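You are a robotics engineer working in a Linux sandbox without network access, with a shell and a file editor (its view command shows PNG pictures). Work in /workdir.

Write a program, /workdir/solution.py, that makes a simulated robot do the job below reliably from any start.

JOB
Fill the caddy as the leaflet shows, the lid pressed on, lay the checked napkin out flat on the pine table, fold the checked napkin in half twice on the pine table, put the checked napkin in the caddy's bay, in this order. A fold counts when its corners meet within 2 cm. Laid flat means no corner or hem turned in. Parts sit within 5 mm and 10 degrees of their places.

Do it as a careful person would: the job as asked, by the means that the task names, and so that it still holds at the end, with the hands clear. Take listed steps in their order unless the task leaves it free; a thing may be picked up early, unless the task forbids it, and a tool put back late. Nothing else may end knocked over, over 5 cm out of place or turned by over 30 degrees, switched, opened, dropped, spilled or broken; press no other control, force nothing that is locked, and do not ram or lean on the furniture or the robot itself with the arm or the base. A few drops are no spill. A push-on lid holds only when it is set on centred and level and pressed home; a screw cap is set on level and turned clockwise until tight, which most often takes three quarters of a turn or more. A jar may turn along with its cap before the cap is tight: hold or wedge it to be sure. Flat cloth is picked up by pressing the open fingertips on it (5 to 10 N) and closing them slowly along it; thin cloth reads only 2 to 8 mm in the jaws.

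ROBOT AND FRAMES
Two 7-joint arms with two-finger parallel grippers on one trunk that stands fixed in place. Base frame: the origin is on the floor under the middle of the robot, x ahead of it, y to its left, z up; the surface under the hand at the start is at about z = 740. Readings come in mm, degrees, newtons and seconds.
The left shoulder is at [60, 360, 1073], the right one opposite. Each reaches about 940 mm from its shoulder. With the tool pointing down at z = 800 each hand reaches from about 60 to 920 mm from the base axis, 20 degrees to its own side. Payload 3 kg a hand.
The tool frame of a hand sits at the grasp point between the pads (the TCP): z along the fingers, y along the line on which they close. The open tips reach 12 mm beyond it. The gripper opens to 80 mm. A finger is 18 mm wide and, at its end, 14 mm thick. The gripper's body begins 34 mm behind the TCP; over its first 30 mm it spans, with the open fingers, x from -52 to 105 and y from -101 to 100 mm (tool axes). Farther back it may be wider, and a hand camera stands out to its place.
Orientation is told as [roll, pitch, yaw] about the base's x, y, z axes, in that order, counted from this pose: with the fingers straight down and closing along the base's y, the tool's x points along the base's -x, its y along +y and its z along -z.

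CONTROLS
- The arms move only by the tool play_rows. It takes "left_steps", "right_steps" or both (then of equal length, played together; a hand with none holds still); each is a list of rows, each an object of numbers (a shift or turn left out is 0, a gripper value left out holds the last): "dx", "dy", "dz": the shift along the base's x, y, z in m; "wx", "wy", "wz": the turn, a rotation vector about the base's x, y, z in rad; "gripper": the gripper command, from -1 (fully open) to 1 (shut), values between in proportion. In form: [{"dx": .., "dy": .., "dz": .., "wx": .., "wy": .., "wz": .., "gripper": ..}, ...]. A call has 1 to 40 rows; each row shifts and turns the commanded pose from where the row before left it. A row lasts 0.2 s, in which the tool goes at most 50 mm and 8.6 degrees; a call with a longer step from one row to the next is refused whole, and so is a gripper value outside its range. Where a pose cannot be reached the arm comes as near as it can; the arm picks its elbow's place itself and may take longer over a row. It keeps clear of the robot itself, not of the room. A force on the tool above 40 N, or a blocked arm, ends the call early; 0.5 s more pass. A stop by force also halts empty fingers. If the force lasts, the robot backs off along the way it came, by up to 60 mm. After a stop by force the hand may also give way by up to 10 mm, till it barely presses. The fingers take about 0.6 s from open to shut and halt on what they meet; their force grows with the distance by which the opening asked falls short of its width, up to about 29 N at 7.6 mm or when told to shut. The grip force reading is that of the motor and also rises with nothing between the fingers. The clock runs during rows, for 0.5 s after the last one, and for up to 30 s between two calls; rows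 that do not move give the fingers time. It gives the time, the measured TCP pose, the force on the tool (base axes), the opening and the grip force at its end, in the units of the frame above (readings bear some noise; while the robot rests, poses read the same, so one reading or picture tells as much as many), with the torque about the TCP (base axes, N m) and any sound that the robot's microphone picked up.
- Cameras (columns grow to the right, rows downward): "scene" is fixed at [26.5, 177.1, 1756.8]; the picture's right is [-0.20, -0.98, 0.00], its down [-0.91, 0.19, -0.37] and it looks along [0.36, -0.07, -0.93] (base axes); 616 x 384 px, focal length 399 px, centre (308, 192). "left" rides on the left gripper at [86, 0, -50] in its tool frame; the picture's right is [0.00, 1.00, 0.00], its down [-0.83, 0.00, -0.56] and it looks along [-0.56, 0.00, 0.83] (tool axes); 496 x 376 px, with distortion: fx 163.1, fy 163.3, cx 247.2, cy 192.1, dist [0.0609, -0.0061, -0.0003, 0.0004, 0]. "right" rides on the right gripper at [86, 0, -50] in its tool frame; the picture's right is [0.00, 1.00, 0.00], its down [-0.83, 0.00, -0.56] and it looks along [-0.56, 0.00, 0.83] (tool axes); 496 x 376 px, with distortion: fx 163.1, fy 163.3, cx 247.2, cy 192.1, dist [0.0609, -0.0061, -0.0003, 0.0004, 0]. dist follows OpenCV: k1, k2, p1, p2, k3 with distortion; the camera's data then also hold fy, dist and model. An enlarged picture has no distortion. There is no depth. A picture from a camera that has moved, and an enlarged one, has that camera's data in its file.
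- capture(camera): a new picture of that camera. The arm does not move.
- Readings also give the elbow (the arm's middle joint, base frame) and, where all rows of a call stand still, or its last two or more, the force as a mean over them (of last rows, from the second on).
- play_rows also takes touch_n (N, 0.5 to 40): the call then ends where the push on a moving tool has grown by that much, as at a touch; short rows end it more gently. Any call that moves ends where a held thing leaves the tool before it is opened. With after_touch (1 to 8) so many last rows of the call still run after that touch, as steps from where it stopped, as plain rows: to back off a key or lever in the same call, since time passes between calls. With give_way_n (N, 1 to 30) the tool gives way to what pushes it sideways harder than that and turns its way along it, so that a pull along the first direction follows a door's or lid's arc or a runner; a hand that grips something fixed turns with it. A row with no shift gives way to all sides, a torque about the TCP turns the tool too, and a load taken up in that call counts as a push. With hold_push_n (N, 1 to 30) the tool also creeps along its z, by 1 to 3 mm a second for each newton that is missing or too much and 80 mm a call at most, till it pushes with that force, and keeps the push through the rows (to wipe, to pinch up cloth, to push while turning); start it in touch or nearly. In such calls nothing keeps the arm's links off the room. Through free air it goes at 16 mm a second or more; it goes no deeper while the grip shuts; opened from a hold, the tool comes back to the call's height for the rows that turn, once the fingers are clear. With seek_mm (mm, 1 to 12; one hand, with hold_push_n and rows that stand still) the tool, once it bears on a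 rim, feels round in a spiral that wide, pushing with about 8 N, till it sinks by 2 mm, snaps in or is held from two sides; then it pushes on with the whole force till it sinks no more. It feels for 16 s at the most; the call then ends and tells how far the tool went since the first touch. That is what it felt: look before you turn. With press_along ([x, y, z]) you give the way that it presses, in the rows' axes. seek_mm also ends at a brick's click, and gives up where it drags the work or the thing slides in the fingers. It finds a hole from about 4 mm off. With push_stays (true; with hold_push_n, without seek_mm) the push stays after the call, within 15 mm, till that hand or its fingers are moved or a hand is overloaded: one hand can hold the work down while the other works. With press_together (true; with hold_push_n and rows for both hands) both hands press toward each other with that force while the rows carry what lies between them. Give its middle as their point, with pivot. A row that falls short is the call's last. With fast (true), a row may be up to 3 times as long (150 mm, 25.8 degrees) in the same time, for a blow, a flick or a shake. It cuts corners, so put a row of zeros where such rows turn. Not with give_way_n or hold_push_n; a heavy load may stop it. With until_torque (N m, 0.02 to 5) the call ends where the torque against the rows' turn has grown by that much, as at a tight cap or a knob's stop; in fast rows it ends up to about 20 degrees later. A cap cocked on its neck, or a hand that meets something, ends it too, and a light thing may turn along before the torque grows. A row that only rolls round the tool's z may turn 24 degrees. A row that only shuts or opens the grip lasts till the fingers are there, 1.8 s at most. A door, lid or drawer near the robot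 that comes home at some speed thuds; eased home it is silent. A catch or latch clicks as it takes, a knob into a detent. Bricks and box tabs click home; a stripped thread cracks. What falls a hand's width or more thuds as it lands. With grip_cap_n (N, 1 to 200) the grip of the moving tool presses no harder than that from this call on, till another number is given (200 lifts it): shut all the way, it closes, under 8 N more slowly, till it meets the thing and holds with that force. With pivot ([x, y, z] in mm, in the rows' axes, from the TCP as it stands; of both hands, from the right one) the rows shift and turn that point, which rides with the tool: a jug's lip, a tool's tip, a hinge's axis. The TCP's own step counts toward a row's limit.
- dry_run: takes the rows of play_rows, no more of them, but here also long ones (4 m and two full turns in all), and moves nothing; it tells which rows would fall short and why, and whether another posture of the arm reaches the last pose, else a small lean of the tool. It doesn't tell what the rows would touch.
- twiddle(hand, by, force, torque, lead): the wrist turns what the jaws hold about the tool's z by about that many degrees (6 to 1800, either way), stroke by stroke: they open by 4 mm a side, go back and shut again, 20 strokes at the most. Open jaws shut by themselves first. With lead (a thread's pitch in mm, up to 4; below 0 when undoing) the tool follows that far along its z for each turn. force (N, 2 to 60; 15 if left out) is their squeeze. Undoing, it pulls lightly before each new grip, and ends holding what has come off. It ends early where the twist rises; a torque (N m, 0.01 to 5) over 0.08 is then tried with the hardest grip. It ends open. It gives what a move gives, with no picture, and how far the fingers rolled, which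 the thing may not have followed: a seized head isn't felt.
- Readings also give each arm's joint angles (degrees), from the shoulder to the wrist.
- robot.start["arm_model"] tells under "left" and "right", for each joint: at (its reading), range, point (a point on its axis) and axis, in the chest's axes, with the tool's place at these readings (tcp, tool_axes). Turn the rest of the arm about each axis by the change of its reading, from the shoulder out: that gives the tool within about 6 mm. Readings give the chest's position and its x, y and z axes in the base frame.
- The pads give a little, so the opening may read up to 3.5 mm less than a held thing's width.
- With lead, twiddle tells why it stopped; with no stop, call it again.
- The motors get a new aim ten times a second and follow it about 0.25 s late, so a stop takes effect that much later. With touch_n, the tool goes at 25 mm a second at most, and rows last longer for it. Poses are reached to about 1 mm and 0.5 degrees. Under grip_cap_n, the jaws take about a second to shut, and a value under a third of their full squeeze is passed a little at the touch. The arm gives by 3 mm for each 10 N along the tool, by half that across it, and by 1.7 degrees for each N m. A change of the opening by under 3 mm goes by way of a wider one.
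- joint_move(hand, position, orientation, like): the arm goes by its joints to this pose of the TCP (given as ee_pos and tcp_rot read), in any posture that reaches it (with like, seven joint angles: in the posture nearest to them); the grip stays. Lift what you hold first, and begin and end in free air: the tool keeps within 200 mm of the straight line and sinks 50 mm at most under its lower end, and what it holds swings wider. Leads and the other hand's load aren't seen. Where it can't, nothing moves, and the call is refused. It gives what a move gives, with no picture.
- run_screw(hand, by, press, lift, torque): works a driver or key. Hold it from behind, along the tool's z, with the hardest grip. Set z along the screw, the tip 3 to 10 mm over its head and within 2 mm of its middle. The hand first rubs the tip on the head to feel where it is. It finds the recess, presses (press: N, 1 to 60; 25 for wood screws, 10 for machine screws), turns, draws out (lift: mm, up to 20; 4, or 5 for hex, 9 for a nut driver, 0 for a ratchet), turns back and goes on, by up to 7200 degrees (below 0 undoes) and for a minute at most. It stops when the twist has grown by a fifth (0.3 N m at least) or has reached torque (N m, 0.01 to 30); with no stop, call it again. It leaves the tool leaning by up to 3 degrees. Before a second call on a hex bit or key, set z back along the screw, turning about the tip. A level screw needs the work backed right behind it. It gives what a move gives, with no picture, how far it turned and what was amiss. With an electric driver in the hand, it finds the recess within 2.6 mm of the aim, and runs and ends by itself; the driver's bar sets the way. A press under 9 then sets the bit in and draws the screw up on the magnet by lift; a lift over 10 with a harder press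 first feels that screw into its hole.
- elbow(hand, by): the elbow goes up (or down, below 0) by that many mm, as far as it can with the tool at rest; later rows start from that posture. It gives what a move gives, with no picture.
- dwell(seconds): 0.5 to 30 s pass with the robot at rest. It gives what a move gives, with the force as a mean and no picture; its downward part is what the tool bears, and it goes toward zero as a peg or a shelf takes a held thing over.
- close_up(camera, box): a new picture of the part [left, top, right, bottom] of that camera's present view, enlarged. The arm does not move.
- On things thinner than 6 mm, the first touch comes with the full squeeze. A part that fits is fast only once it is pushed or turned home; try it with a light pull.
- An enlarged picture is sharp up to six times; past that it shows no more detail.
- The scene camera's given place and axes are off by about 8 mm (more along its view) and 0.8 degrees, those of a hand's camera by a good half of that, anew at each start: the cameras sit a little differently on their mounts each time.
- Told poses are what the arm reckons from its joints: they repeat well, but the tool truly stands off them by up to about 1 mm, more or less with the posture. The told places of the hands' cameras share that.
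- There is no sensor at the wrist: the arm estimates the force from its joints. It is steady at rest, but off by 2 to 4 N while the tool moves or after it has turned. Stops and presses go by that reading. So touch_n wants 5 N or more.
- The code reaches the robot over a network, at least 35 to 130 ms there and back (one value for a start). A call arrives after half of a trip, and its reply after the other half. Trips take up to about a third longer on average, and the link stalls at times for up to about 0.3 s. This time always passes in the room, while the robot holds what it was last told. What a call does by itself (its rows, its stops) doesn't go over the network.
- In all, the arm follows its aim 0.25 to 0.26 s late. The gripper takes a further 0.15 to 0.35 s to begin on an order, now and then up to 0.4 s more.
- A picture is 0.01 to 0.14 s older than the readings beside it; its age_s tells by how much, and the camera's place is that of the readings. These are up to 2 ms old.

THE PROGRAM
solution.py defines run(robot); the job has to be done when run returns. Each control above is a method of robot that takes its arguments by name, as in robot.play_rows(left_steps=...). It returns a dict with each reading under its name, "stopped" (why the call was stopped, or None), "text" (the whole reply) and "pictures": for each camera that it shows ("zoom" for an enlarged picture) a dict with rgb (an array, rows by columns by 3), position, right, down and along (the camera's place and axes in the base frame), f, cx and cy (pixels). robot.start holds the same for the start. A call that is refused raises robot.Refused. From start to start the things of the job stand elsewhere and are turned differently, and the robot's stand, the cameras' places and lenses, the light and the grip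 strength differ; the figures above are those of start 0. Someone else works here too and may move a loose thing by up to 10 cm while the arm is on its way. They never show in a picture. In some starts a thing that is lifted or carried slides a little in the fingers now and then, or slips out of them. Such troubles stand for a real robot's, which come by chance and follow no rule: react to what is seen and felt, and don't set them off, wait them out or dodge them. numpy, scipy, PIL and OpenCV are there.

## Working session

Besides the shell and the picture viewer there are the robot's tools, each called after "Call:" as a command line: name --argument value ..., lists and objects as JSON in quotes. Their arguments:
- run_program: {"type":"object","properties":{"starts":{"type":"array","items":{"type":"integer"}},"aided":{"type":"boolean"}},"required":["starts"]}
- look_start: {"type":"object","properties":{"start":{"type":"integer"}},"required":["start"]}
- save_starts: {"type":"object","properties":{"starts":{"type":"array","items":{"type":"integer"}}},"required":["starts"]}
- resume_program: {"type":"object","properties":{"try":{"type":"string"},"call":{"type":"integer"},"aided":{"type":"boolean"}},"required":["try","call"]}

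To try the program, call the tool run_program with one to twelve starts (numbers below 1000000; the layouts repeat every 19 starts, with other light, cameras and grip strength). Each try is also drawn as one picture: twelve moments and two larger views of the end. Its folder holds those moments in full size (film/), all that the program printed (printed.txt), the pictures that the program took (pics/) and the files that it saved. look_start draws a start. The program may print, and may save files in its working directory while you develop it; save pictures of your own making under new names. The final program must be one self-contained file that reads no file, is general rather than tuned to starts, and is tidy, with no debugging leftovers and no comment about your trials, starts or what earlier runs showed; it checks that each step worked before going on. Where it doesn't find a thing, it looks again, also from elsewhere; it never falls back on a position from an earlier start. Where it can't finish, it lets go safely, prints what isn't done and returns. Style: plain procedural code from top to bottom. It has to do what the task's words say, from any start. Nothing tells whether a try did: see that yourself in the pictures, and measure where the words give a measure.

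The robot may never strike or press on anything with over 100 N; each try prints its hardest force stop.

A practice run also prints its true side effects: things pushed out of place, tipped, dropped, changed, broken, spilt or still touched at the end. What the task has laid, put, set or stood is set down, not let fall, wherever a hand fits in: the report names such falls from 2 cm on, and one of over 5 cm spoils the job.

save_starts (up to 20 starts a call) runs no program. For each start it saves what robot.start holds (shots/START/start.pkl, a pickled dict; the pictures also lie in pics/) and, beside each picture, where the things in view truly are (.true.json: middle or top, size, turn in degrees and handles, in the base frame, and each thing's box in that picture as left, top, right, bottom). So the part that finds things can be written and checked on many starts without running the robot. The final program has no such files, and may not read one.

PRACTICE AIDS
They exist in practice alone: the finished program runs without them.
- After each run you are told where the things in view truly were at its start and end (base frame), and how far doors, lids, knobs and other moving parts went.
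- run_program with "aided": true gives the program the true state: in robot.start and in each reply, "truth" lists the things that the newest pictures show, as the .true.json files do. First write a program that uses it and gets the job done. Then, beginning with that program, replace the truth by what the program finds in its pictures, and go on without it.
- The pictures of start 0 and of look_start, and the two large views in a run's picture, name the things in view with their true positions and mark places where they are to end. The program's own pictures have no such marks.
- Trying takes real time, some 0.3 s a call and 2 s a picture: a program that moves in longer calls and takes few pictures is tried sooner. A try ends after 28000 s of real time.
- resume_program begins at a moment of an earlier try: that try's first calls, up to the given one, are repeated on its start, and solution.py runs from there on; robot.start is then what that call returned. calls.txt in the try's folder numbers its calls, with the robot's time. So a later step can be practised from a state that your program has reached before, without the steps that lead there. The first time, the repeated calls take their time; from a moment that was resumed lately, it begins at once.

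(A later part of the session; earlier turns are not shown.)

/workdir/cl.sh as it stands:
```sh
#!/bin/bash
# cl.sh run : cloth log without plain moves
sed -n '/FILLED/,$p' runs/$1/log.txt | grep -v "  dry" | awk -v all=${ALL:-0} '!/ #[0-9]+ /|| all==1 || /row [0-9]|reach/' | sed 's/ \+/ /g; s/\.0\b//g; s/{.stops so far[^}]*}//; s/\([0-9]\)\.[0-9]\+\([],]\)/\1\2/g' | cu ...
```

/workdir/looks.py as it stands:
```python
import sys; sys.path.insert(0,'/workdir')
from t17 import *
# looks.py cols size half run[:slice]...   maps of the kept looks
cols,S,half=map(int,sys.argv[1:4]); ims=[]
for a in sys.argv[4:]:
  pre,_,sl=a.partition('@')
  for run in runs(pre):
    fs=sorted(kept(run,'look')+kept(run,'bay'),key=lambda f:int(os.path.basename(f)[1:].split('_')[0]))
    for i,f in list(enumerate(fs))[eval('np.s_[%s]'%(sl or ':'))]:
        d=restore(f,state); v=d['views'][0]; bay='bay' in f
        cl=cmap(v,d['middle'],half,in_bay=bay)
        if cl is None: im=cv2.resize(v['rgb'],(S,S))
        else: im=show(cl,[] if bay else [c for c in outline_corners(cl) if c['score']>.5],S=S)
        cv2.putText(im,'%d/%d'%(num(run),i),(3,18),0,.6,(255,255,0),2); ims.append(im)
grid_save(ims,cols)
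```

Call:
run_program --starts '[38,39,40,41,42,44,47,49,50,51,52,53]' --aided true

```text
start 38: the program ran to its end; ended at 412 s after 272 calls; force stops 5, the hardest at 52 N; side effects: none; picture: runs/019_start38/film.png
truly, at the start (base frame, mm): supper caddy middle [495.0, -41.0, 755.0], turned -90.0 degrees; chili shaker middle [261.0, 58.0, 772.0], turned -145.0 degrees; salt shaker middle [364.0, 163.0, 772.0], turned 178.0 degrees; pepper shaker middle [347.0, 3.0, 784.0], turned -169.0 degrees; butter pot middle [286.0, 191.0, 761.0], turned -9.0 degrees; butter pot lid middle [310.0, -243.0, 753.0], turned 76.0 degrees; checked napkin middle [447.0, 365.0, 754.0], its own corners [[478.0, 394.0, 741.0], [528.0, 325.0, 746.0], [481.0, 238.0, 741.0], [339.0, 461.0, 741.0]], 33% lying open; pine table top [645.0, 250.0, 740.0], turned 90.0 degrees; caddy's bay top [495.0, -5.0, 746.0], turned 90.0 degrees; shaker board middle [320.0, -35.0, 746.0], turned -90.0 degrees; caddy leaflet middle [846.0, 238.0, 873.0], turned -90.0 degrees
truly, at the end (base frame, mm): supper caddy middle [493.0, -38.0, 755.0], turned -90.0 degrees; chili shaker middle [468.0, -150.0, 778.0], turned 175.0 degrees; salt shaker middle [571.0, -151.0, 778.0], turned 138.0 degrees; pepper shaker middle [521.0, -151.0, 778.0], turned 160.0 degrees; butter pot middle [416.0, -148.0, 767.0], turned -28.0 degrees; butter pot lid middle [416.0, -148.0, 795.0], turned 76.0 degrees; checked napkin middle [578.0, 280.0, 742.0], its own corners [[643.0, 443.0, 741.0], [642.0, 122.0, 741.0], [664.0, 119.0, 749.0], [653.0, 441.0, 742.0]], 50% lying open; pine table top [645.0, 250.0, 740.0], turned 90.0 degrees; caddy's bay top [494.0, -2.0, 746.0], turned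 90.0 degrees; shaker board middle [320.0, -35.0, 746.0], turned -90.0 degrees; caddy leaflet middle [846.0, 238.0, 873.0], turned -90.0 degrees

start 39: the program ran to its end; ended at 359 s after 244 calls; force stops 0; side effects: caddy pepper on the floor; picture: runs/019_start39/film.png
truly, at the start (base frame, mm): supper caddy middle [545.0, -141.0, 755.0], turned -90.0 degrees; chili shaker middle [321.0, 58.0, 772.0], turned 103.0 degrees; salt shaker middle [382.0, -105.0, 784.0], turned 91.0 degrees; pepper shaker middle [314.0, -112.0, 772.0], turned -141.0 degrees; butter pot lid middle [403.0, -339.0, 753.0], turned -16.0 degrees; checked napkin middle [534.0, 210.0, 755.0], its own corners [[571.0, 241.0, 741.0], [617.0, 161.0, 756.0], [542.0, 89.0, 741.0], [450.0, 322.0, 741.0]], 33% lying open; pine table top [695.0, 150.0, 740.0], turned 90.0 degrees; caddy's bay top [545.0, -105.0, 746.0], turned 90.0 degrees; shaker board middle [369.0, -111.0, 746.0], turned -92.0 degrees; caddy leaflet middle [917.0, 128.0, 873.0], turned -91.0 degrees
truly, at the end (base frame, mm): supper caddy middle [545.0, -141.0, 755.0], turned -90.0 degrees; chili shaker middle [321.0, 58.0, 772.0], turned 103.0 degrees; salt shaker middle [624.0, -252.0, 778.0], turned 84.0 degrees; pepper shaker middle [137.0, -347.0, 16.0], turned -72.0 degrees; butter pot middle [313.0, -287.0, 766.0], turned 71.0 degrees; checked napkin middle [534.0, 210.0, 755.0], its own corners [[571.0, 241.0, 741.0], [617.0, 161.0, 756.0], [542.0, 89.0, 741.0], [450.0, 322.0, 741.0]], 33% lying open; pine table top [695.0, 150.0, 740.0], turned 90.0 degrees; caddy's bay top [545.0, -105.0, 746.0], turned 90.0 degrees; shaker board middle [369.0, -111.0, 746.0], turned -92.0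 degrees
CRASH

start 40: the program ran to its end; ended at 511 s after 378 calls; force stops 1, the hardest at 40 N; side effects: none; picture: runs/019_start40/film.png
truly, at the start (base frame, mm): supper caddy middle [595.0, -91.0, 755.0], turned -90.0 degrees; chili shaker middle [404.0, 106.0, 772.0], turned -128.0 degrees; salt shaker middle [391.0, -84.0, 784.0], turned -106.0 degrees; pepper shaker middle [396.0, 16.0, 784.0], turned 89.0 degrees; butter pot middle [401.0, -181.0, 773.0], turned -91.0 degrees; butter pot lid middle [376.0, -304.0, 760.0], turned -53.0 degrees; checked napkin middle [495.0, 226.0, 755.0], its own corners [[524.0, 254.0, 740.0], [596.0, 212.0, 752.0], [490.0, 101.0, 741.0], [364.0, 301.0, 742.0]], 38% lying open; pine table top [745.0, 200.0, 740.0], turned 90.0 degrees; caddy's bay top [595.0, -55.0, 746.0], turned 90.0 degrees; shaker board middle [402.0, -121.0, 746.0], turned -91.0 degrees
truly, at the end (base frame, mm): supper caddy middle [595.0, -91.0, 755.0], turned -90.0 degrees; chili shaker middle [572.0, -202.0, 778.0], turned -159.0 degrees; salt shaker middle [674.0, -202.0, 778.0], turned -159.0 degrees; pepper shaker middle [623.0, -201.0, 778.0], turned 59.0 degrees; butter pot middle [518.0, -202.0, 767.0], turned -72.0 degrees; butter pot lid middle [518.0, -202.0, 795.0], turned -76.0 degrees; checked napkin middle [471.0, 294.0, 747.0], its own corners [[614.0, 306.0, 745.0], [384.0, 105.0, 751.0], [617.0, 310.0, 741.0], [392.0, 480.0, 741.0]], 44% lying open; pine table top [745.0, 200.0, 740.0], turned 90.0 degrees; caddy's bay top [595.0, -55.0, 746.0], turned 90.0 degrees; shaker board middle [402.0, -121.0, 746.0], turned -91.0 degrees
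CRASH

start 41: the program ran to its end; ended at 750 s after 452 calls; force stops 11, the hardest at 40 N; side effects: none; picture: runs/019_start41/film.png
truly, at the start (base frame, mm): supper caddy middle [495.0, -141.0, 755.0], turned -90.0 degrees; chili shaker middle [322.0, 65.0, 772.0], turned -96.0 degrees; salt shaker middle [391.0, 62.0, 772.0], turned 69.0 degrees; pepper shaker middle [338.0, -220.0, 784.0], turned -128.0 degrees; butter pot middle [319.0, -25.0, 773.0], turned -136.0 degrees; butter pot lid middle [260.0, -232.0, 760.0], turned 118.0 degrees; checked napkin middle [430.0, 166.0, 754.0], its own corners [[460.0, 203.0, 741.0], [522.0, 127.0, 752.0], [435.0, 25.0, 743.0], [324.0, 224.0, 741.0]], 35% lying open; pine table top [645.0, 150.0, 740.0], turned 90.0 degrees; caddy's bay top [495.0, -105.0, 746.0], turned 90.0 degrees; shaker board middle [320.0, -144.0, 746.0], turned -94.0 degrees
truly, at the end (base frame, mm): supper caddy middle [495.0, -141.0, 755.0], turned -90.0 degrees; chili shaker middle [472.0, -253.0, 778.0], turned -145.0 degrees; salt shaker middle [574.0, -251.0, 778.0], turned 50.0 degrees; butter pot middle [421.0, -253.0, 767.0], turned -136.0 degrees; butter pot lid middle [421.0, -253.0, 795.0], turned -172.0 degrees; checked napkin middle [493.0, 209.0, 744.0], its own corners [[355.0, 385.0, 754.0], [387.0, 95.0, 755.0], [583.0, 34.0, 741.0], [647.0, 328.0, 758.0]], 79% lying open; pine table top [645.0, 150.0, 740.0], turned 90.0 degrees; caddy's bay top [495.0, -105.0, 746.0], turned 90.0 degrees; shaker board middle [320.0, -144.0, 746.0], turned -93.0 degrees
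CRASH

start 42: the program ran to its end; ended at 404 s after 243 calls; force stops 0; side effects: none; picture: runs/019_start42/film.png
truly, at the start (base frame, mm): supper caddy middle [544.0, -106.0, 755.0], turned -87.0 degrees; chili shaker middle [367.0, 45.0, 784.0], turned -90.0 degrees; salt shaker middle [376.0, -69.0, 784.0], turned 171.0 degrees; pepper shaker middle [312.0, 57.0, 772.0], turned -54.0 degrees; butter pot middle [427.0, 111.0, 761.0], turned -26.0 degrees; butter pot lid middle [351.0, -190.0, 765.0], turned -166.0 degrees; checked napkin middle [549.0, 302.0, 755.0], its own corners [[588.0, 322.0, 741.0], [623.0, 239.0, 742.0], [554.0, 177.0, 742.0], [468.0, 418.0, 741.0]], 36% lying open; pine table top [695.0, 200.0, 740.0], turned 90.0 degrees; caddy's bay top [542.0, -70.0, 746.0], turned 93.0 degrees; shaker board middle [367.0, -87.0, 746.0], turned -90.0 degrees
truly, at the end (base frame, mm): supper caddy middle [545.0, -111.0, 755.0], turned -89.0 degrees; chili shaker middle [524.0, -223.0, 778.0], turned -120.0 degrees; salt shaker middle [628.0, -218.0, 778.0], turned 101.0 degrees; pepper shaker middle [575.0, -221.0, 778.0], turned -45.0 degrees; butter pot middle [473.0, -222.0, 767.0], turned -127.0 degrees; butter pot lid middle [473.0, -222.0, 795.0], turned -176.0 degrees; checked napkin middle [551.0, -69.0, 750.0], its own corners [[636.0, -15.0, 747.0], [601.0, 21.0, 754.0], [633.0, 13.0, 754.0], [640.0, -12.0, 748.0]], 27% lying open; pine table top [695.0, 200.0, 740.0], turned 90.0 degrees; caddy's bay top [544.0, -75.0, 746.0], turned 91.0 degrees; shaker board middle [367.0, -87.0, 746.0], turned -90.0 degrees

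start 44: the program ran to its end; ended at 775 s after 453 calls; force stops 3, the hardest at 40 N; side effects: none; picture: runs/019_start44/film.png
truly, at the start (base frame, mm): supper caddy middle [548.0, -150.0, 755.0], turned -93.0 degrees; chili shaker middle [305.0, 29.0, 772.0], turned -173.0 degrees; salt shaker middle [362.0, -202.0, 784.0], turned -150.0 degrees; pepper shaker middle [432.0, -343.0, 772.0], turned 155.0 degrees; butter pot middle [365.0, -359.0, 761.0], turned -88.0 degrees; butter pot lid middle [345.0, -131.0, 765.0], turned -79.0 degrees; checked napkin middle [552.0, 226.0, 757.0], its own corners [[584.0, 255.0, 741.0], [640.0, 205.0, 759.0], [558.0, 131.0, 741.0], [460.0, 323.0, 744.0]], 32% lying open; pine table top [695.0, 150.0, 740.0], turned 90.0 degrees; caddy's bay top [549.0, -114.0, 746.0], turned 87.0 degrees; shaker board middle [353.0, -150.0, 746.0], turned -92.0 degrees; caddy leaflet middle [899.0, 111.0, 873.0], turned -108.0 degrees
truly, at the end (base frame, mm): supper caddy middle [548.0, -150.0, 755.0], turned -93.0 degrees; chili shaker middle [519.0, -259.0, 778.0], turned 137.0 degrees; salt shaker middle [621.0, -266.0, 778.0], turned 171.0 degrees; pepper shaker middle [569.0, -263.0, 778.0], turned 165.0 degrees; butter pot lid middle [466.0, -257.0, 795.0], turned -109.0 degrees; checked napkin middle [486.0, 205.0, 743.0], its own corners [[662.0, 344.0, 741.0], [600.0, 41.0, 741.0], [377.0, 67.0, 744.0], [417.0, 372.0, 749.0]], 80% lying open; pine table top [695.0, 150.0, 740.0], turned 90.0 degrees; caddy's bay top [549.0, -114.0, 746.0], turned 87.0 degrees; shaker board middle [353.0, -150.0, 746.0], turned -92.0 degrees
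CRASH

start 47: the program ran to its end; ended at 335 s after 233 calls; force stops 2, the hardest at 46 N; side effects: none; picture: runs/019_start47/film.png
truly, at the start (base frame, mm): supper caddy middle [547.0, -180.0, 755.0], turned -89.0 degrees; chili shaker middle [340.0, -301.0, 784.0], turned -38.0 degrees; salt shaker middle [390.0, 19.0, 772.0], turned 2.0 degrees; pepper shaker middle [315.0, -132.0, 772.0], turned -142.0 degrees; butter pot middle [341.0, -221.0, 773.0], turned 77.0 degrees; butter pot lid middle [420.0, -393.0, 753.0], turned 169.0 degrees; checked napkin middle [467.0, 130.0, 755.0], its own corners [[508.0, 154.0, 741.0], [553.0, 84.0, 753.0], [498.0, 14.0, 741.0], [358.0, 227.0, 741.0]], 35% lying open; pine table top [695.0, 100.0, 740.0], turned 90.0 degrees; caddy's bay top [546.0, -144.0, 746.0], turned 91.0 degrees; caddy leaflet middle [865.0, 54.0, 873.0], turned -88.0 degrees; shaker board middle [370.0, -185.0, 746.0], turned -90.0 degrees
truly, at the end (base frame, mm): supper caddy middle [549.0, -166.0, 755.0], turned -88.0 degrees; chili shaker middle [530.0, -279.0, 778.0], turned -16.0 degrees; salt shaker middle [633.0, -274.0, 778.0], turned -36.0 degrees; pepper shaker middle [581.0, -277.0, 778.0], turned -171.0 degrees; butter pot middle [478.0, -280.0, 767.0], turned 177.0 degrees; butter pot lid middle [478.0, -280.0, 795.0], turned -170.0 degrees; checked napkin middle [613.0, 156.0, 742.0], its own corners [[681.0, 318.0, 741.0], [672.0, -6.0, 741.0], [694.0, -6.0, 746.0], [694.0, 316.0, 746.0]], 49% lying open; pine table top [695.0, 100.0, 740.0], turned 90.0 degrees; caddy's bay top [548.0, -130.0, 746.0], turned 92.0 degrees; shaker board middle [370.0, -185.0, 746.0], turned -90.0 degrees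; caddy leaflet middle [865.0, 54.0, 873.0], turned -88.0 degrees

start 49: the program ran to its end; ended at 632 s after 428 calls; force stops 5, the hardest at 40 N; side effects: none; picture: runs/019_start49/film.png
truly, at the start (base frame, mm): supper caddy middle [539.0, -142.0, 755.0], turned -91.0 degrees; chili shaker middle [361.0, -102.0, 784.0], turned 6.0 degrees; salt shaker middle [423.0, 100.0, 772.0], turned 8.0 degrees; pepper shaker middle [346.0, 122.0, 772.0], turned -148.0 degrees; butter pot middle [311.0, -161.0, 766.0], turned 103.0 degrees; butter pot lid middle [350.0, -264.0, 762.0], turned -145.0 degrees; checked napkin middle [519.0, 258.0, 758.0], its own corners [[552.0, 281.0, 741.0], [615.0, 217.0, 769.0], [587.0, 200.0, 747.0], [391.0, 348.0, 746.0]], 28% lying open; pine table top [695.0, 200.0, 740.0], turned 90.0 degrees; caddy's bay top [540.0, -106.0, 746.0], turned 89.0 degrees; shaker board middle [369.0, -99.0, 746.0], turned -89.0 degrees; caddy leaflet middle [900.0, 192.0, 873.0], turned -73.0 degrees
truly, at the end (base frame, mm): supper caddy middle [539.0, -142.0, 755.0], turned -91.0 degrees; chili shaker middle [514.0, -251.0, 778.0], turned -23.0 degrees; salt shaker middle [616.0, -253.0, 778.0], turned -41.0 degrees; pepper shaker middle [565.0, -253.0, 778.0], turned 162.0 degrees; butter pot middle [463.0, -250.0, 767.0], turned 123.0 degrees; butter pot lid middle [463.0, -250.0, 795.0], turned -157.0 degrees; checked napkin middle [481.0, 237.0, 743.0], its own corners [[639.0, 394.0, 741.0], [617.0, 69.0, 741.0], [368.0, 78.0, 746.0], [382.0, 385.0, 741.0]], 81% lying open; pine table top [695.0, 200.0, 740.0], turned 90.0 degrees; caddy's bay top [540.0, -106.0, 746.0], turned 89.0 degrees
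CRASH

start 50: the program ran to its end; ended at 610 s after 385 calls; force stops 2, the hardest at 40 N; side effects: none; picture: runs/019_start50/film.png
truly, at the start (base frame, mm): supper caddy middle [595.0, -41.0, 755.0], turned -89.0 degrees; chili shaker middle [451.0, 182.0, 772.0], turned 135.0 degrees; salt shaker middle [417.0, -239.0, 772.0], turned 16.0 degrees; pepper shaker middle [367.0, 113.0, 772.0], turned -115.0 degrees; butter pot middle [399.0, -27.0, 773.0], turned 13.0 degrees; butter pot lid middle [432.0, -105.0, 765.0], turned 83.0 degrees; checked napkin middle [608.0, 323.0, 755.0], its own corners [[644.0, 355.0, 741.0], [705.0, 296.0, 762.0], [588.0, 259.0, 741.0], [535.0, 434.0, 742.0]], 32% lying open; pine table top [745.0, 250.0, 740.0], turned 90.0 degrees; caddy's bay top [595.0, -5.0, 746.0], turned 91.0 degrees; shaker board middle [424.0, -21.0, 746.0], turned -89.0 degrees
truly, at the end (base frame, mm): supper caddy middle [595.0, -41.0, 755.0], turned -89.0 degrees; chili shaker middle [573.0, -152.0, 778.0], turned 105.0 degrees; salt shaker middle [676.0, -151.0, 778.0], turned 26.0 degrees; pepper shaker middle [624.0, -151.0, 778.0], turned -155.0 degrees; butter pot middle [522.0, -152.0, 767.0], turned -87.0 degrees; butter pot lid middle [522.0, -152.0, 795.0], turned 74.0 degrees; checked napkin middle [727.0, 296.0, 755.0], its own corners [[669.0, 374.0, 742.0], [766.0, 200.0, 741.0], [716.0, 156.0, 758.0], [680.0, 430.0, 748.0]], 24% lying open; pine table top [745.0, 250.0, 740.0], turned 90.0 degrees; caddy's bay top [595.0, -5.0, 746.0], turned 91.0 degrees; caddy leaflet middle [981.0, 219.0, 873.0], turned -99.0 degrees
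CRASH

start 51: the program ran to its end; ended at 639 s after 433 calls; force stops 3, the hardest at 40 N; side effects: none; picture: runs/019_start51/film.png
truly, at the start (base frame, mm): supper caddy middle [495.0, 9.0, 755.0], turned -90.0 degrees; chili shaker middle [433.0, 187.0, 772.0], turned 98.0 degrees; salt shaker middle [323.0, 86.0, 784.0], turned -177.0 degrees; pepper shaker middle [363.0, 211.0, 772.0], turned 119.0 degrees; butter pot middle [305.0, -19.0, 773.0], turned -62.0 degrees; butter pot lid middle [277.0, -109.0, 765.0], turned 144.0 degrees; checked napkin middle [402.0, 389.0, 757.0], its own corners [[442.0, 426.0, 741.0], [490.0, 354.0, 761.0], [413.0, 296.0, 741.0], [307.0, 490.0, 741.0]], 33% lying open; pine table top [645.0, 300.0, 740.0], turned 90.0 degrees; caddy's bay top [495.0, 45.0, 746.0], turned 90.0 degrees; shaker board middle [314.0, -15.0, 746.0], turned -92.0 degrees
truly, at the end (base frame, mm): supper caddy middle [495.0, 9.0, 755.0], turned -90.0 degrees; chili shaker middle [474.0, -103.0, 778.0], turned 48.0 degrees; salt shaker middle [575.0, -103.0, 778.0], turned 145.0 degrees; pepper shaker middle [523.0, -103.0, 778.0], turned 109.0 degrees; butter pot middle [421.0, -100.0, 767.0], turned -61.0 degrees; butter pot lid middle [421.0, -100.0, 795.0], turned 138.0 degrees; checked napkin middle [405.0, 396.0, 747.0], its own corners [[427.0, 231.0, 753.0], [494.0, 474.0, 752.0], [280.0, 575.0, 741.0], [531.0, 440.0, 741.0]], 42% lying open; pine table top [645.0, 300.0, 740.0], turned 90.0 degrees; caddy's bay top [495.0, 45.0, 746.0], turned 90.0 degrees
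CRASH

start 52: the program ran to its end; ended at 561 s after 382 calls; force stops 0; side effects: none; picture: runs/019_start52/film.png
truly, at the start (base frame, mm): supper caddy middle [595.0, -92.0, 755.0], turned -92.0 degrees; chili shaker middle [389.0, -236.0, 784.0], turned 14.0 degrees; salt shaker middle [413.0, 112.0, 772.0], turned 170.0 degrees; pepper shaker middle [367.0, -296.0, 772.0], turned -76.0 degrees; butter pot middle [407.0, -152.0, 773.0], turned -170.0 degrees; butter pot lid middle [469.0, -301.0, 753.0], turned -154.0 degrees; checked napkin middle [542.0, 312.0, 759.0], its own corners [[576.0, 342.0, 741.0], [618.0, 285.0, 780.0], [543.0, 241.0, 741.0], [453.0, 407.0, 741.0]], 22% lying open; pine table top [745.0, 200.0, 740.0], turned 90.0 degrees; caddy's bay top [596.0, -56.0, 746.0], turned 88.0 degrees; shaker board middle [420.0, -85.0, 746.0], turned -90.0 degrees
truly, at the end (base frame, mm): supper caddy middle [595.0, -91.0, 755.0], turned -92.0 degrees; chili shaker middle [567.0, -201.0, 778.0], turned 14.0 degrees; salt shaker middle [670.0, -205.0, 778.0], turned 130.0 degrees; pepper shaker middle [619.0, -203.0, 778.0], turned 14.0 degrees; butter pot middle [516.0, -199.0, 767.0], turned -140.0 degrees; butter pot lid middle [516.0, -199.0, 795.0], turned -144.0 degrees; checked napkin middle [436.0, 322.0, 746.0], its own corners [[581.0, 339.0, 741.0], [404.0, 433.0, 780.0], [573.0, 335.0, 742.0], [394.0, 141.0, 767.0]], 43% lying open; pine table top [745.0, 200.0, 740.0], turned 90.0 degrees; caddy's bay top [596.0, -56.0, 746.0], turned 88.0 degrees; shaker board middle [420.0, -85.0, 746.0], turned -90.0 degrees; caddy leaflet middle [954.0, 149.0, 873.0], turned -101.0 degrees
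CRASH

start 53: the program ran to its end; ended at 639 s after 403 calls; force stops 4, the hardest at 40 N; side effects: none; picture: runs/019_start53/film.png
truly, at the start (base frame, mm): supper caddy middle [595.0, -71.0, 755.0], turned 178.0 degrees; chili shaker middle [335.0, -74.0, 784.0], turned 98.0 degrees; salt shaker middle [389.0, -326.0, 772.0], turned -140.0 degrees; pepper shaker middle [323.0, -349.0, 772.0], turned -43.0 degrees; butter pot middle [373.0, 68.0, 761.0], turned 71.0 degrees; butter pot lid middle [525.0, -266.0, 753.0], turned -44.0 degrees; checked napkin middle [488.0, 237.0, 755.0], its own corners [[529.0, 263.0, 741.0], [577.0, 213.0, 757.0], [498.0, 107.0, 741.0], [393.0, 334.0, 741.0]], 34% lying open; pine table top [695.0, 150.0, 740.0], turned 90.0 degrees; caddy's bay top [631.0, -72.0, 746.0], turned -2.0 degrees; shaker board middle [370.0, -135.0, 746.0], turned -90.0 degrees; caddy leaflet middle [910.0, 131.0, 873.0], turned -80.0 degrees
truly, at the end (base frame, mm): supper caddy middle [595.0, -71.0, 755.0], turned 178.0 degrees; chili shaker middle [485.0, -45.0, 778.0], turned 105.0 degrees; salt shaker middle [482.0, -147.0, 778.0], turned -120.0 degrees; pepper shaker middle [483.0, -97.0, 778.0], turned 7.0 degrees; butter pot middle [486.0, 8.0, 767.0], turned 51.0 degrees; butter pot lid middle [486.0, 8.0, 795.0], turned -64.0 degrees; checked napkin middle [429.0, 295.0, 746.0], its own corners [[564.0, 273.0, 741.0], [362.0, 174.0, 741.0], [584.0, 313.0, 741.0], [347.0, 483.0, 755.0]], 45% lying open; pine table top [695.0, 150.0, 740.0], turned 90.0 degrees; caddy's bay top [631.0, -72.0, 746.0], turned -2.0 degrees
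CRASH
```

```bash
cd /workdir; python3 looks.py 9 220 280 019_start38 019_start40 019_start41 019_start42 019_start44 019_start47; for s in 38 40 42 47; do echo == $s; W=170 ./cl.sh 019_start$s | grep -v "^ *File\|~~~\|still\|hover\|TRUE" | head -42; done
```

```text
== 38
 202.7 FILLED 0 {'shake': 0, 'creep': 0, 'at': 0, 'sweep': 6}
 202.7 work [339,175]
 207.4 corners 337,462>-59:94/10 481,238>116:93/00 381,268>41:52/10 546,352>181:52/11 548,382>165:45/11
 207.4 QUAD flat [[305,325],[333,441],[575,450],[474,238]] [120,242,235,191] [29,0,47,3] 47.45 0.35
 207.4 pair 1 False [337,462] [481,238]
 223.5 #160 L[345,449,753][0,-0,-59] F[-0,0,9] g32.1 j-20,17,11 R[474,251,753][-0,-0,119] F[-0,-3,0] g31.8 j59,59,-4 row 1 (left hand): force passed its limit at 40 N (th
 237.7 pinch [0, 1]
 248.7 corners 329,466>-56:92/10 480,249>112:34/11 487,466>-86:51/00 548,350>175:49/01
 248.7 QUAD flat [[359,270],[308,456],[552,444],[509,249]] [192,244,200,152] [24,21,21,21] 25.82 0.34
 248.7 pair 0 False [329,466] [405,273]
 248.7 drag left [329,466] [329,545]
 255.8 #175 L[344,447,754][0,5,17] F[-0,2,-1] g0 j-8,15,-3 row 3 (left hand): force passed its limit at 40 N (the readings are from after the stop) 
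 261.4 corners 326,546>-58:93/10 394,237>76:91/00 496,301>78:73/11 547,347>174:50/11 473,505>-142:49/01
 261.4 QUAD flat [[379,228],[283,521],[441,530],[583,370]] [308,158,214,249] [18,37,19,38] 37.69 0.46
 261.4 pair 2 False [326,546] [394,237]
 276.3 #194 L[332,534,752][0,0,-59] F[-1,1,1] g35.4 j-14,19,-3 R[396,252,752][-0,-0,79] F[0,-1,-0] g36.6 j62,52,0 row 1 (left hand): force passed its limit at 40 N (the r
 281.9 pinch [1, 2]
 288.3 #198 L[569,490,1095][18,-17,-48] F[1,-4,1] g1.5 j21,-18,-35 R[568,180,1094][-18,-17,48] F[1,1,0] g2.1 j65,27,-19 row 8 (left hand): force changed by as much as was
 288.3 half 153.4 True
 305 corners 330,489>-42:93/10 651,173>133:94/01 654,498>-132:92/11 340,174>45:61/11
 305 QUAD flat [[347,171],[337,486],[656,501],[650,176]] [314,320,325,303] [1,3,7,0] 7.21 0.97
 305 FLAT
 329.3 #216 L[341,474,753][0,0,-87] F[0,1,1] g3.3 j40,27,-42 R[350,182,753][-0,-0,90] F[-0,-1,1] g3.9 j69,41,-7 row 5 (left hand): force passed its limit at 40 N (the rea
 331.6 pinch [1, 1]
 347.3 QUAD fold1 [[501,172],[489,497],[647,503],[672,181]] [325,158,324,171] [1,1,1,2] 4.9 0.52
 357.9 pinch [2]
 363.3 QUAD fold2 [[502,155],[490,481],[647,486],[671,166]] [327,158,321,169] [0,1,1,5] 5.33 0.52
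 374.6 pinch [2]
 379.8 QUAD fold2 [[507,121],[488,457],[647,462],[671,149]] [337,159,314,167] [15,1,0,7] 15.02 0.51
 391.6 pinch [1]
 396.7 not whole [578,280]
 398.3 not whole [578,280]
 399.6 not whole [578,280]
 400.8 not whole [578,280]
 402.1 not whole [578,280]
 402.1 QUAD fold2 [[505,110],[491,442],[648,444],[672,127]] [332,157,318,167] [5,0,0,6] 6.2 0.51
 406.6 #268 L[590,128,781][-1,-0,3] F[1,-0,5] g42 j83,62,-62 row 4 (left hand): force passed its limit at 52 N (the readings are from after the stop) 
== 40
 198.5 FILLED 2 {'shake': 0, 'creep': 1, 'at': 0, 'sweep': 12}
 198.5 work [385,124]
 203.3 corners 362,305>-47:94/10 495,69>105:75/00 597,206>175:69/10 534,333>-93:45/01
 203.3 QUAD flat [[405,67],[341,298],[598,316],[551,118]] [240,258,204,154] [44,22,31,17] 43.81 0.4
 203.3 pair 1 False [362,305] [495,69]
 203.3 drag right [495,69] [495,104]
 213.1 corners 364,303>-47:94/10 502,89>108:73/00 600,207>172:69/10 535,332>-84:54/00
 213.1 QUAD flat [[390,88],[348,296],[593,319],[569,127]] [212,246,194,183] [41,16,19,25] 41.06 0.39
 213.1 pair 1 False [364,303] [502,89]
 222.7 #177 L[373,291,784][-0,-0,-46] F[2,-0,1] g42 j54,12,-29 R[500,96,803][-0,0,114] F[-1,1,1] g42 j163,-98,-91 {'right hand out of reach, approached as far as the arm 
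 233.2 corners 363,304>-47:94/10 501,89>106:74/00 600,207>172:71/10 535,332>-85:54/00
 233.2 QUAD flat [[391,86],[347,296],[593,317],[569,127]] [214,246,191,183] [42,17,18,25] 41.75 0.39
 233.2 pair 1 False [363,304] [501,89]
 233.2 drag left [363,304] [385,344]
 246.1 corners 386,344>-53:94/10 475,88>90:77/00 599,207>172:67/10
 246.1 QUAD flat [[380,119],[370,343],[608,312],[531,107]] [225,240,219,152] [33,17,28,16] 33.28 0.4
 246.1 pair 1 False [386,344] [475,88]
 256.2 #205 L[393,331,762][0,-0,-53] F[2,-2,2] g41.6 j125,-25,-138 R[474,99,773][0,0,90] F[-0,2,0] g42 j163,-98,-95 {'right hand out of reach, approached as far as the ar
 265.8 corners 386,344>-53:94/10 475,87>89:80/00 599,207>172:66/10
 265.8 QUAD flat [[379,119],[372,344],[606,310],[536,107]] [226,237,215,157] [34,16,26,19] 33.88 0.4
 265.8 pair 1 False [386,344] [475,87]
 275.6 #221 L[393,333,773][0,-0,-53] F[2,-0,2] g42 j119,-24,-132 R[475,101,785][-0,0,89] F[-1,1,1] g41.6 j163,-98,-94 {'right hand out of reach, approached as far as the 
 284.9 corners 386,344>-53:94/10 475,87>90:80/00 599,207>172:65/10
 284.9 QUAD flat [[379,117],[370,344],[606,310],[536,107]] [228,238,215,157] [35,16,26,19] 35.49 0.4
 284.9 pair 1 False [386,344] [475,87]
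 301.8 pinch [2]
 320 not whole [597,353]
 321.6 corners 460,281>35:81/00 646,183>117:53/00 557,535>-71:45/00
 321.6 QUAD flat [[459,309],[583,603],[692,354],[671,156]] [319,272,199,261] [7,63,3,40] 62.79 0.5
 321.6 pair 0 False [566,523] [646,183]
 321.6 drag right [646,183] [615,154]
 331.5 corners 450,276>28:80/00 579,534>-76:79/00 613,156>109:59/00 640,507>-154:29/00
 331.5 QUAD flat [[460,316],[600,595],[686,337],[628,120]] [312,272,224,258] [3,63,3,40] 63.41 0.5
 331.5 pair 0 False [579,534] [613,156]
 350.2 pinch [2, 2]
 355.3 half 157.85 True
 370.9 corners 648,288>-171:94/11 400,455>-74:40/00
 370.9 QUAD flat [[418,111],[384,468],[615,319],[611,231]] [358,275,89,227] [6,14,6,4] 24.09 0.47
 370.9 pair 0 False [401,448] [393,123]
 382.4 corners 648,287>-170:94/11 400,456>-72:49/00
 382.4 QUAD flat [[414,191],[387,466],[672,276],[405,93]] [276,342,324,99] [3,15,28,22] 28.4 0.47
 382.4 pair 0 False [404,447] [396,123]
== 42
 249.7 FILLED 4 {'shake': 0, 'creep': 0, 'at': 0, 'sweep': 9}
 249.7 work [360,108]
 255.2 corners 466,418>-72:93/10 551,174>118:90/00 624,236>135:65/10 606,400>-89:59/00
 255.2 QUAD flat [[398,234],[455,397],[700,371],[555,173]] [172,246,245,168] [38,1,52,4] 51.89 0.37
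 255.2 pair 2 False [466,418] [551,174]
 278.4 pinch [1, 1]
 284.9 #181 L[590,419,1095][18,-17,-47] F[-1,-4,0] g1.8 j17,-15,-23 R[589,117,1095][-18,-17,48] F[-0,1,0] g1.8 j82,25,-43 row 14 (left hand): force changed by as much as 
 284.9 half 149.15 True
 300.4 corners 675,118>134:94/01 350,430>-41:86/10 670,442>-133:91/11 357,114>40:76/10
 300.4 QUAD flat [[361,110],[353,431],[672,444],[674,120]] [321,319,324,313] [2,0,6,0] 6.13 0.99
 300.4 FLAT
 326.8 pinch [1, 1]
 342.2 QUAD fold1 [[515,115],[510,444],[667,447],[681,124]] [330,158,323,166] [1,1,2,2] 6.18 0.52
 353 pinch [3]
 382.2 QUAD fold2 [[485,305],[480,480],[657,480],[649,314]] [175,177,166,164] [3,5,7,4] 6.83 0.28
 392 pinch [9]
== 47
 201 FILLED 9 {'shake': 1, 'creep': 0, 'at': 0, 'sweep': 6}
 201 work [365,34]
 205.7 corners 357,229>-58:94/10 498,14>131:81/00 557,79>153:51/10
 205.7 QUAD flat [[365,20],[334,227],[579,194],[532,18]] [209,247,183,167] [22,23,22,34] 36.52 0.36
 205.7 pair 1 False [357,229] [498,14]
 225.8 pinch [1, 1]
 233.2 #169 L[594,348,1095][18,-17,-47] F[-1,-4,1] g1.4 j56,-22,-53 R[595,41,1096][-18,-17,48] F[-0,3,2] g1.8 j3,13,38 row 15 (left hand): force changed by as much as was
 233.2 half 152.1 True
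 253.4 corners 679,25>129:93/01 364,42>46:85/10 696,351>-136:91/11 372,355>-41:76/00
 253.4 QUAD flat [[362,47],[378,362],[698,353],[678,28]] [315,321,325,317] [2,5,7,1] 6.7 1
 253.4 FLAT
 269.7 pinch [1, 1]
 284.4 QUAD fold1 [[534,27],[529,355],[685,351],[703,29]] [327,156,322,169] [1,2,3,0] 8.17 0.52
 295 pinch [1]
 299.9 QUAD fold2 [[536,10],[530,336],[688,336],[702,13]] [326,159,323,166] [0,1,3,1] 5.3 0.52
 310.1 pinch [2]
 315.8 QUAD fold2 [[536,-6],[531,320],[692,317],[700,-6]] [326,161,323,164] [2,3,1,3] 7 0.52
 321.2 #221 L[618,3,780][-2,-0,0] F[-2,1,7] g46.8 j83,72,-64 row 4 (left hand): force passed its limit at 42 N (the readings are from after the stop) 
 325.7 QUAD fold2 [[535,-6],[531,320],[692,317],[700,-6]] [326,161,323,164] [2,3,1,3] 7.19 0.52
 330.4 #229 L[619,2,781][-1,0,0] F[-2,3,6] g41.8 j83,72,-64 row 4 (left hand): force passed its limit at 46 N (the readings are from after the stop) 
```

View /workdir/v/a.png

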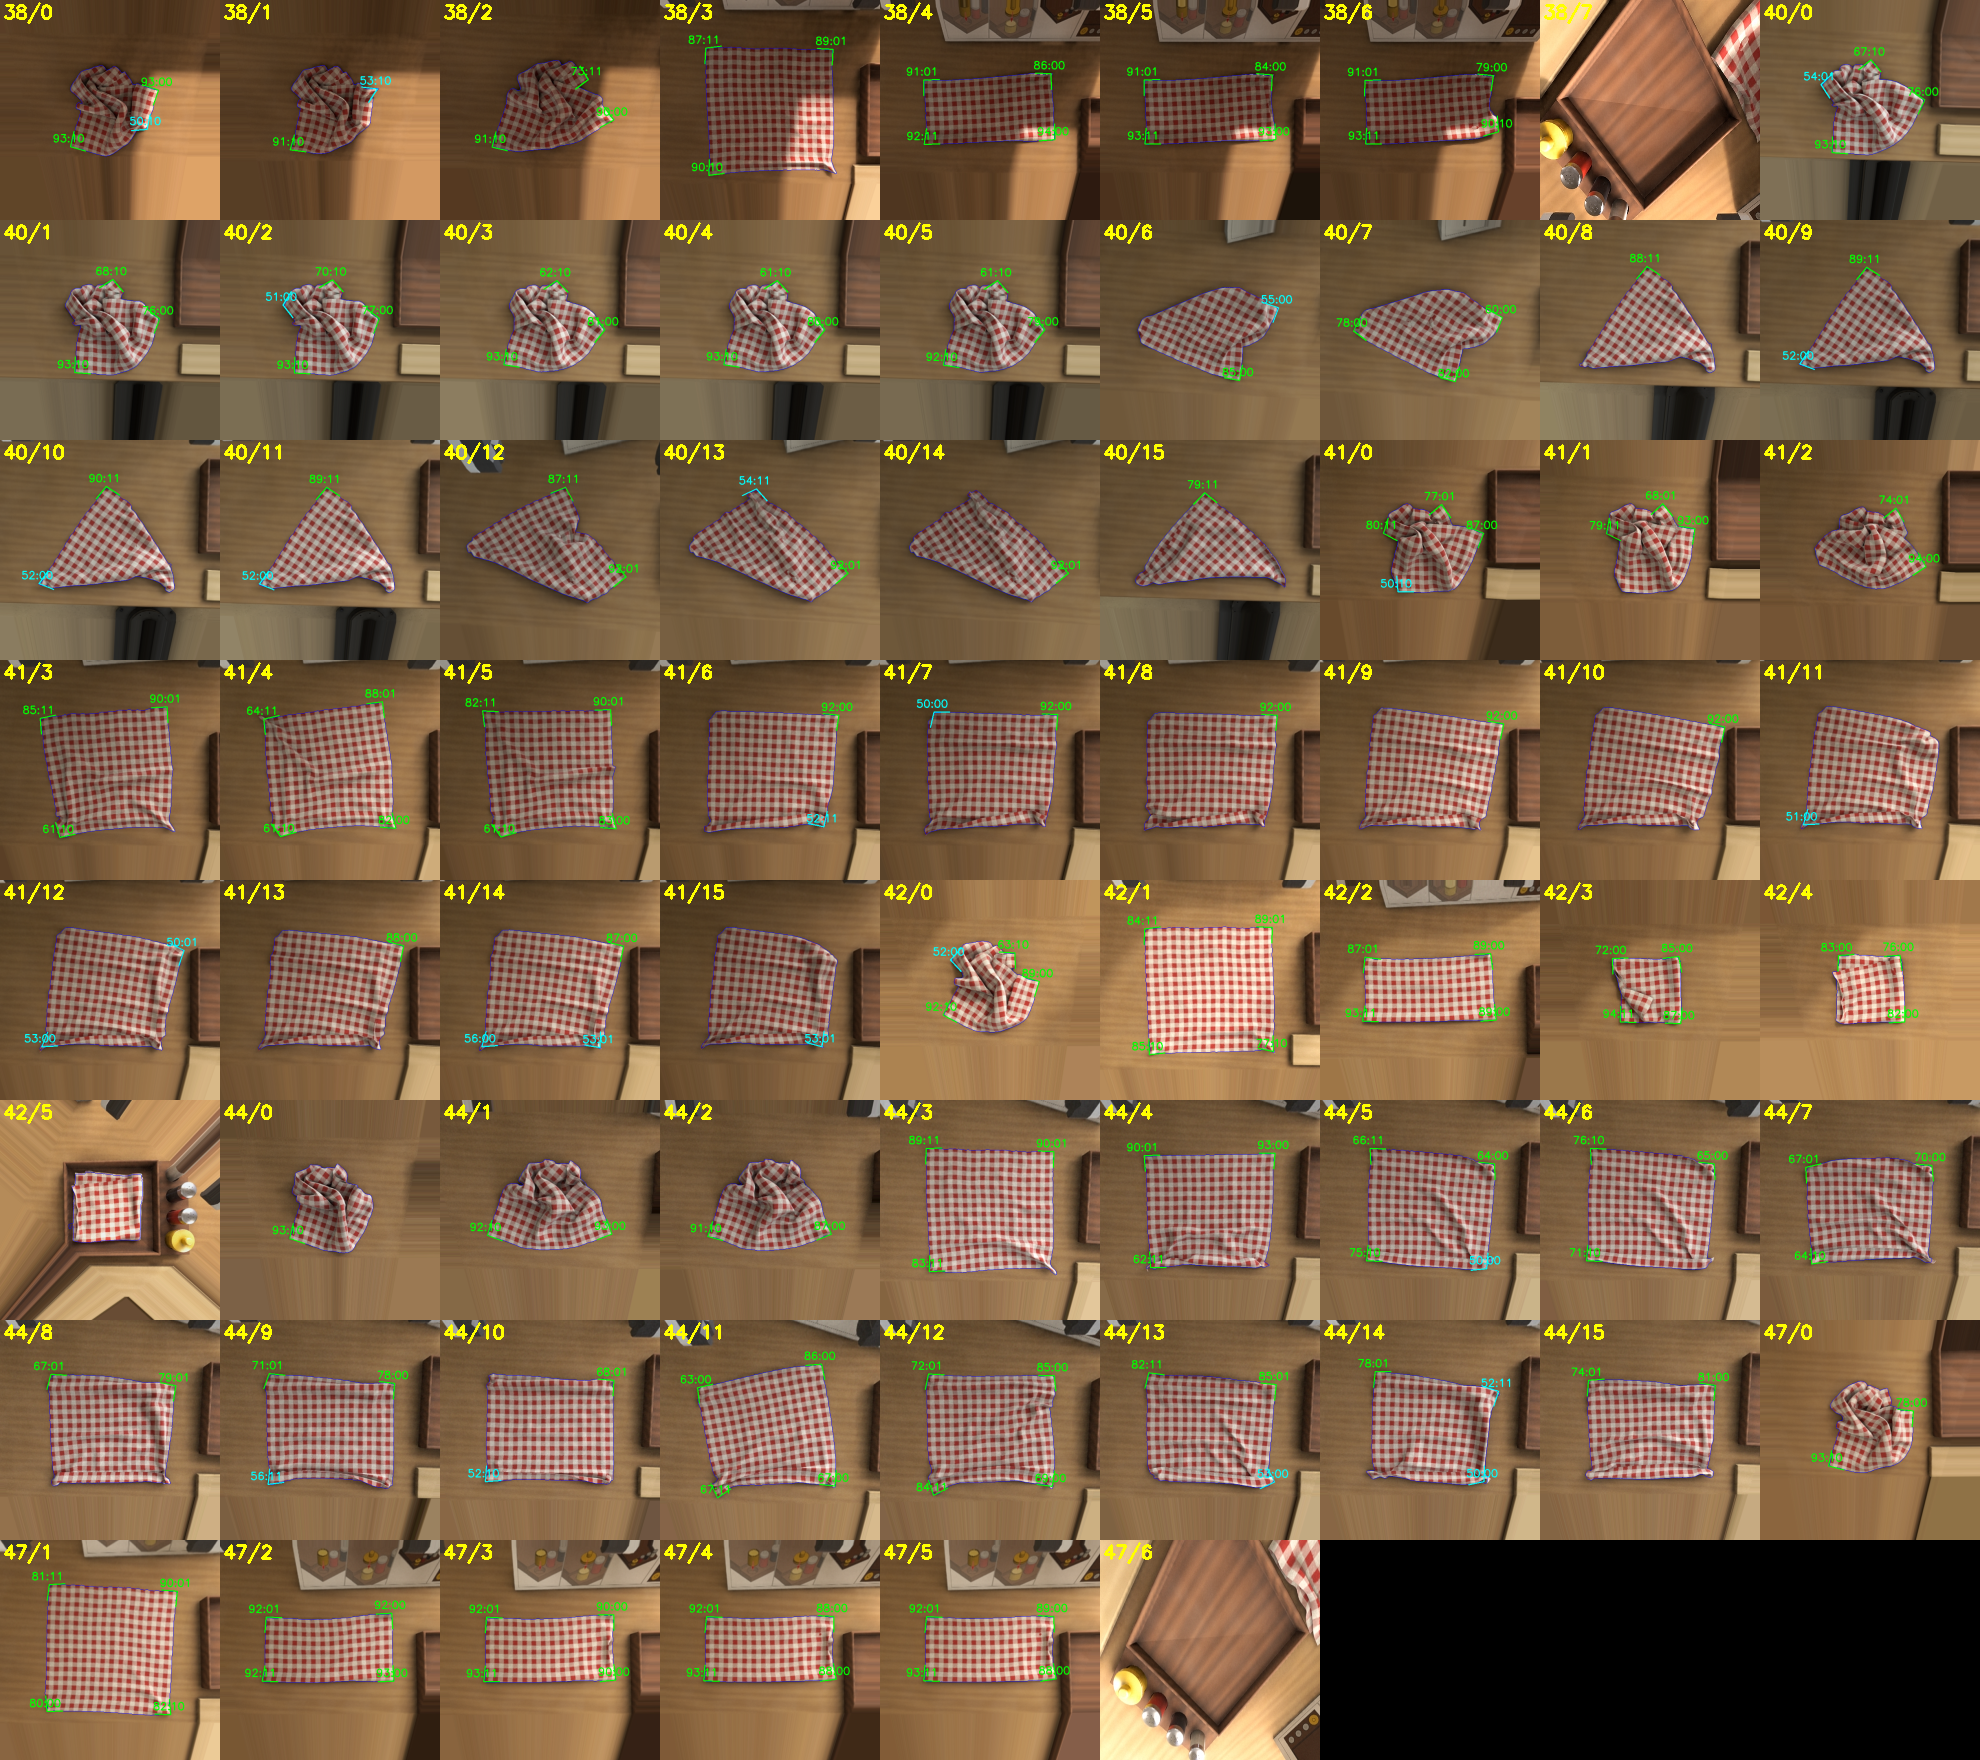

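```bash
cd /workdir; python3 looks.py 9 200 280 019_start49@:9 019_start50@:9 019_start51@:9 019_start52@:9 019_start53@:9; for s in 49 50 51 52 53; do echo == $s; W=130 ./cl.sh 019_start$s | grep -v "^ *File\|~~~\|still\|hover\|TRUE\|QUAD" | head -16; done
```

```text
== 49
 208 FILLED 11 {'shake': 1, 'creep': 1, 'at': 0, 'sweep': 12}
 208 work [365,74]
 212.5 corners 552,146>106:93/10 387,351>-50:87/10 624,215>162:74/10 538,350>-59:51/01
 212.5 pair 0 False [387,351] [489,181]
 212.5 drag left [387,351] [371,434]
 219 #164 row 1 (left hand): force passed its limit at 40 N (the readings are from after the stop) 
 222.6 corners 388,351>-52:93/10 552,147>108:93/10 625,213>162:71/10 539,350>-61:50/01 380,312>25:46/00
 222.6 pair 0 False [388,351] [490,180]
 222.6 drag left [388,351] [371,434]
 234.1 corners 373,435>-58:84/10 506,182>147:73/00 439,166>60:72/10
 234.1 pair 1 False [373,435] [506,182]
 247.2 #193 L[384,420,752][0,-0,-55] F[-0,0,0] g36.5 j18,21,-14 R[494,191,754][-1,0,149] F[-3,-6,5] g35.6 j37,54,17 row 1 (left ha
 253.3 pinch [1, 0]
 263.3 corners 600,153>123:93/01 420,156>57:92/00 490,163>137:69/00 374,415>-53:45/10
 263.3 pair 0 False [374,409] [420,156]
 276.5 #213 L[384,398,752][0,0,-44] F[-0,0,6] g19.7 j27,21,-18 R[431,175,753][0,-0,50] F[-1,-3,1] g24.3 j37,47,18 row 3 (left hand
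== 50
 210 FILLED 12 {'shake': 0, 'creep': 0, 'at': 0, 'sweep': 6}
 210 work [377,175]
 214.7 corners 533,437>-76:94/10 651,419>-84:89/11 717,295>174:67/10 683,266>90:61/11 659,241>143:43/00
 214.7 pair 0 False [533,437] [570,229]
 214.7 drag left [533,437] [527,505]
 226.3 corners 528,504>-77:94/10 564,222>76:51/10 715,297>176:62/10 681,267>89:63/11 668,436>-105:46/00
 226.3 pair 1 True [528,504] [681,267]
 226.3 drag right [681,267] [597,175]
 237.7 corners 529,505>-77:94/10 581,176>67:80/11 620,193>154:55/10 694,242>130:42/11
 237.7 pair 0 False [529,505] [581,176]
 259.6 pinch [1, 2]
 264.8 half 157.7 True
 280.7 corners 597,299>170:93/11 379,505>-46:39/11
 280.7 pair 0 False [386,496] [398,170]
 294.7 #213 L[396,485,752][0,0,-46] F[1,0,-0] g26.5 j15,23,-22 R[402,183,752][-0,-0,74] F[1,0,1] g30 j71,45,-14 row 2 (left hand):
 299.6 pinch [1, 2]
== 51
 273.1 FILLED 13 {'shake': 1, 'creep': 0, 'at': 0, 'sweep': 9}
 273.1 work [311,224]
 278.1 corners 304,491>-62:94/10 418,266>94:46/00 494,353>149:47/10
 278.1 pair 0 False [304,491] [368,288]
 278.1 drag left [304,491] [306,564]
 284.5 #194 L[316,471,755][0,10,24] F[-0,0,4] g0 j20,18,-29 row 3 (left hand): force passed its limit at 40 N (the readings are fr
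 286.3 #195 L[319,535,755][-0,10,24] F[0,0,1] g0 j12,21,-34 row 5 (left hand): force passed its limit at 40 N (the readings are fr
 290.1 corners 306,553>-67:94/10 361,256>80:70/00 498,356>152:64/10
 290.1 pair 1 False [306,553] [361,256]
 310.4 corners 306,552>-67:94/10 360,255>78:67/00 498,354>152:61/10
 310.4 pair 1 False [306,552] [360,255]
 330.2 corners 306,553>-67:94/10 361,256>78:76/00 498,354>152:63/10 423,503>-154:39/01
 330.2 pair 1 False [306,553] [361,256]
 352 corners 306,553>-67:94/10 361,256>78:74/00 498,355>152:62/10 423,503>-153:39/01
 352 pair 1 False [306,553] [361,256]
 372.6 corners 306,553>-67:94/10 360,256>78:72/00 498,355>152:63/10 423,503>-154:41/01
== 52
 195.9 FILLED 14 {'shake': 0, 'creep': 1, 'at': 0, 'sweep': 12}
 195.9 work [377,124]
 201.1 corners 453,408>-68:89/10 431,360>8:63/01 583,399>-79:45/00 540,226>77:36/00 650,344>178:40/00
 201.1 pair 0 False [453,408] [540,241]
 201.1 drag left [453,408] [417,494]
 213.5 corners 419,495>-71:93/10 606,217>118:94/01 393,448>4:67/01 650,343>181:42/00 524,242>30:48/00
 213.5 pair 0 False [419,495] [535,251]
 232.6 pinch [1, 2]
 238.9 half 157.4 True
 254.7 corners 632,274>-174:92/11 387,459>-69:54/10
 254.7 pair 1 True [387,459] [632,274]
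 254.7 drag right [632,274] [567,204]
 265.8 corners 583,193>164:84/11 425,453>-88:60/10 349,91>47:40/00
 265.8 pair 1 True [425,453] [583,193]
 277.3 corners 583,192>164:84/11 351,90>49:33/00
 277.3 pair 0 False [424,443] [357,103]
== 53
 208.4 FILLED 15 {'shake': 1, 'creep': 1, 'at': 0, 'sweep': 6}
 208.4 work [349,148]
 215.4 corners 392,335>-61:94/10 557,169>101:92/11 495,104>112:80/00 529,329>-90:69/11 355,167>24:27/00
 215.4 pair 2 False [392,335] [495,104]
 215.4 drag left [392,335] [392,368]
 227 corners 393,366>-64:94/10 474,94>102:90/00 556,171>100:91/11
 227 pair 2 False [393,366] [474,94]
 227 drag right [474,94] [472,128]
 237.9 corners 393,366>-64:94/10 480,116>109:89/00 557,170>100:90/11
 237.9 pair 2 False [393,366] [480,116]
 253.7 #194 L[398,355,753][0,0,-65] F[0,0,-1] g35.9 j0,18,0 R[477,131,753][-0,-0,112] F[1,-0,1] g36.3 j-79,-71,120 row 1 (left han
 259.4 pinch [0, 2]
 269.9 corners 392,371>-65:93/10 557,170>100:91/11 481,118>105:28/11
 269.9 pair 1 True [392,371] [557,170]
 284.3 #214 L[397,359,752][0,0,-65] F[0,0,-4] g36.3 j0,18,0 R[546,189,753][-0,-0,99] F[1,-0,2] g36.3 j-95,-77,122 row 1 (left hand
 293.7 pinch [1, 2]
```

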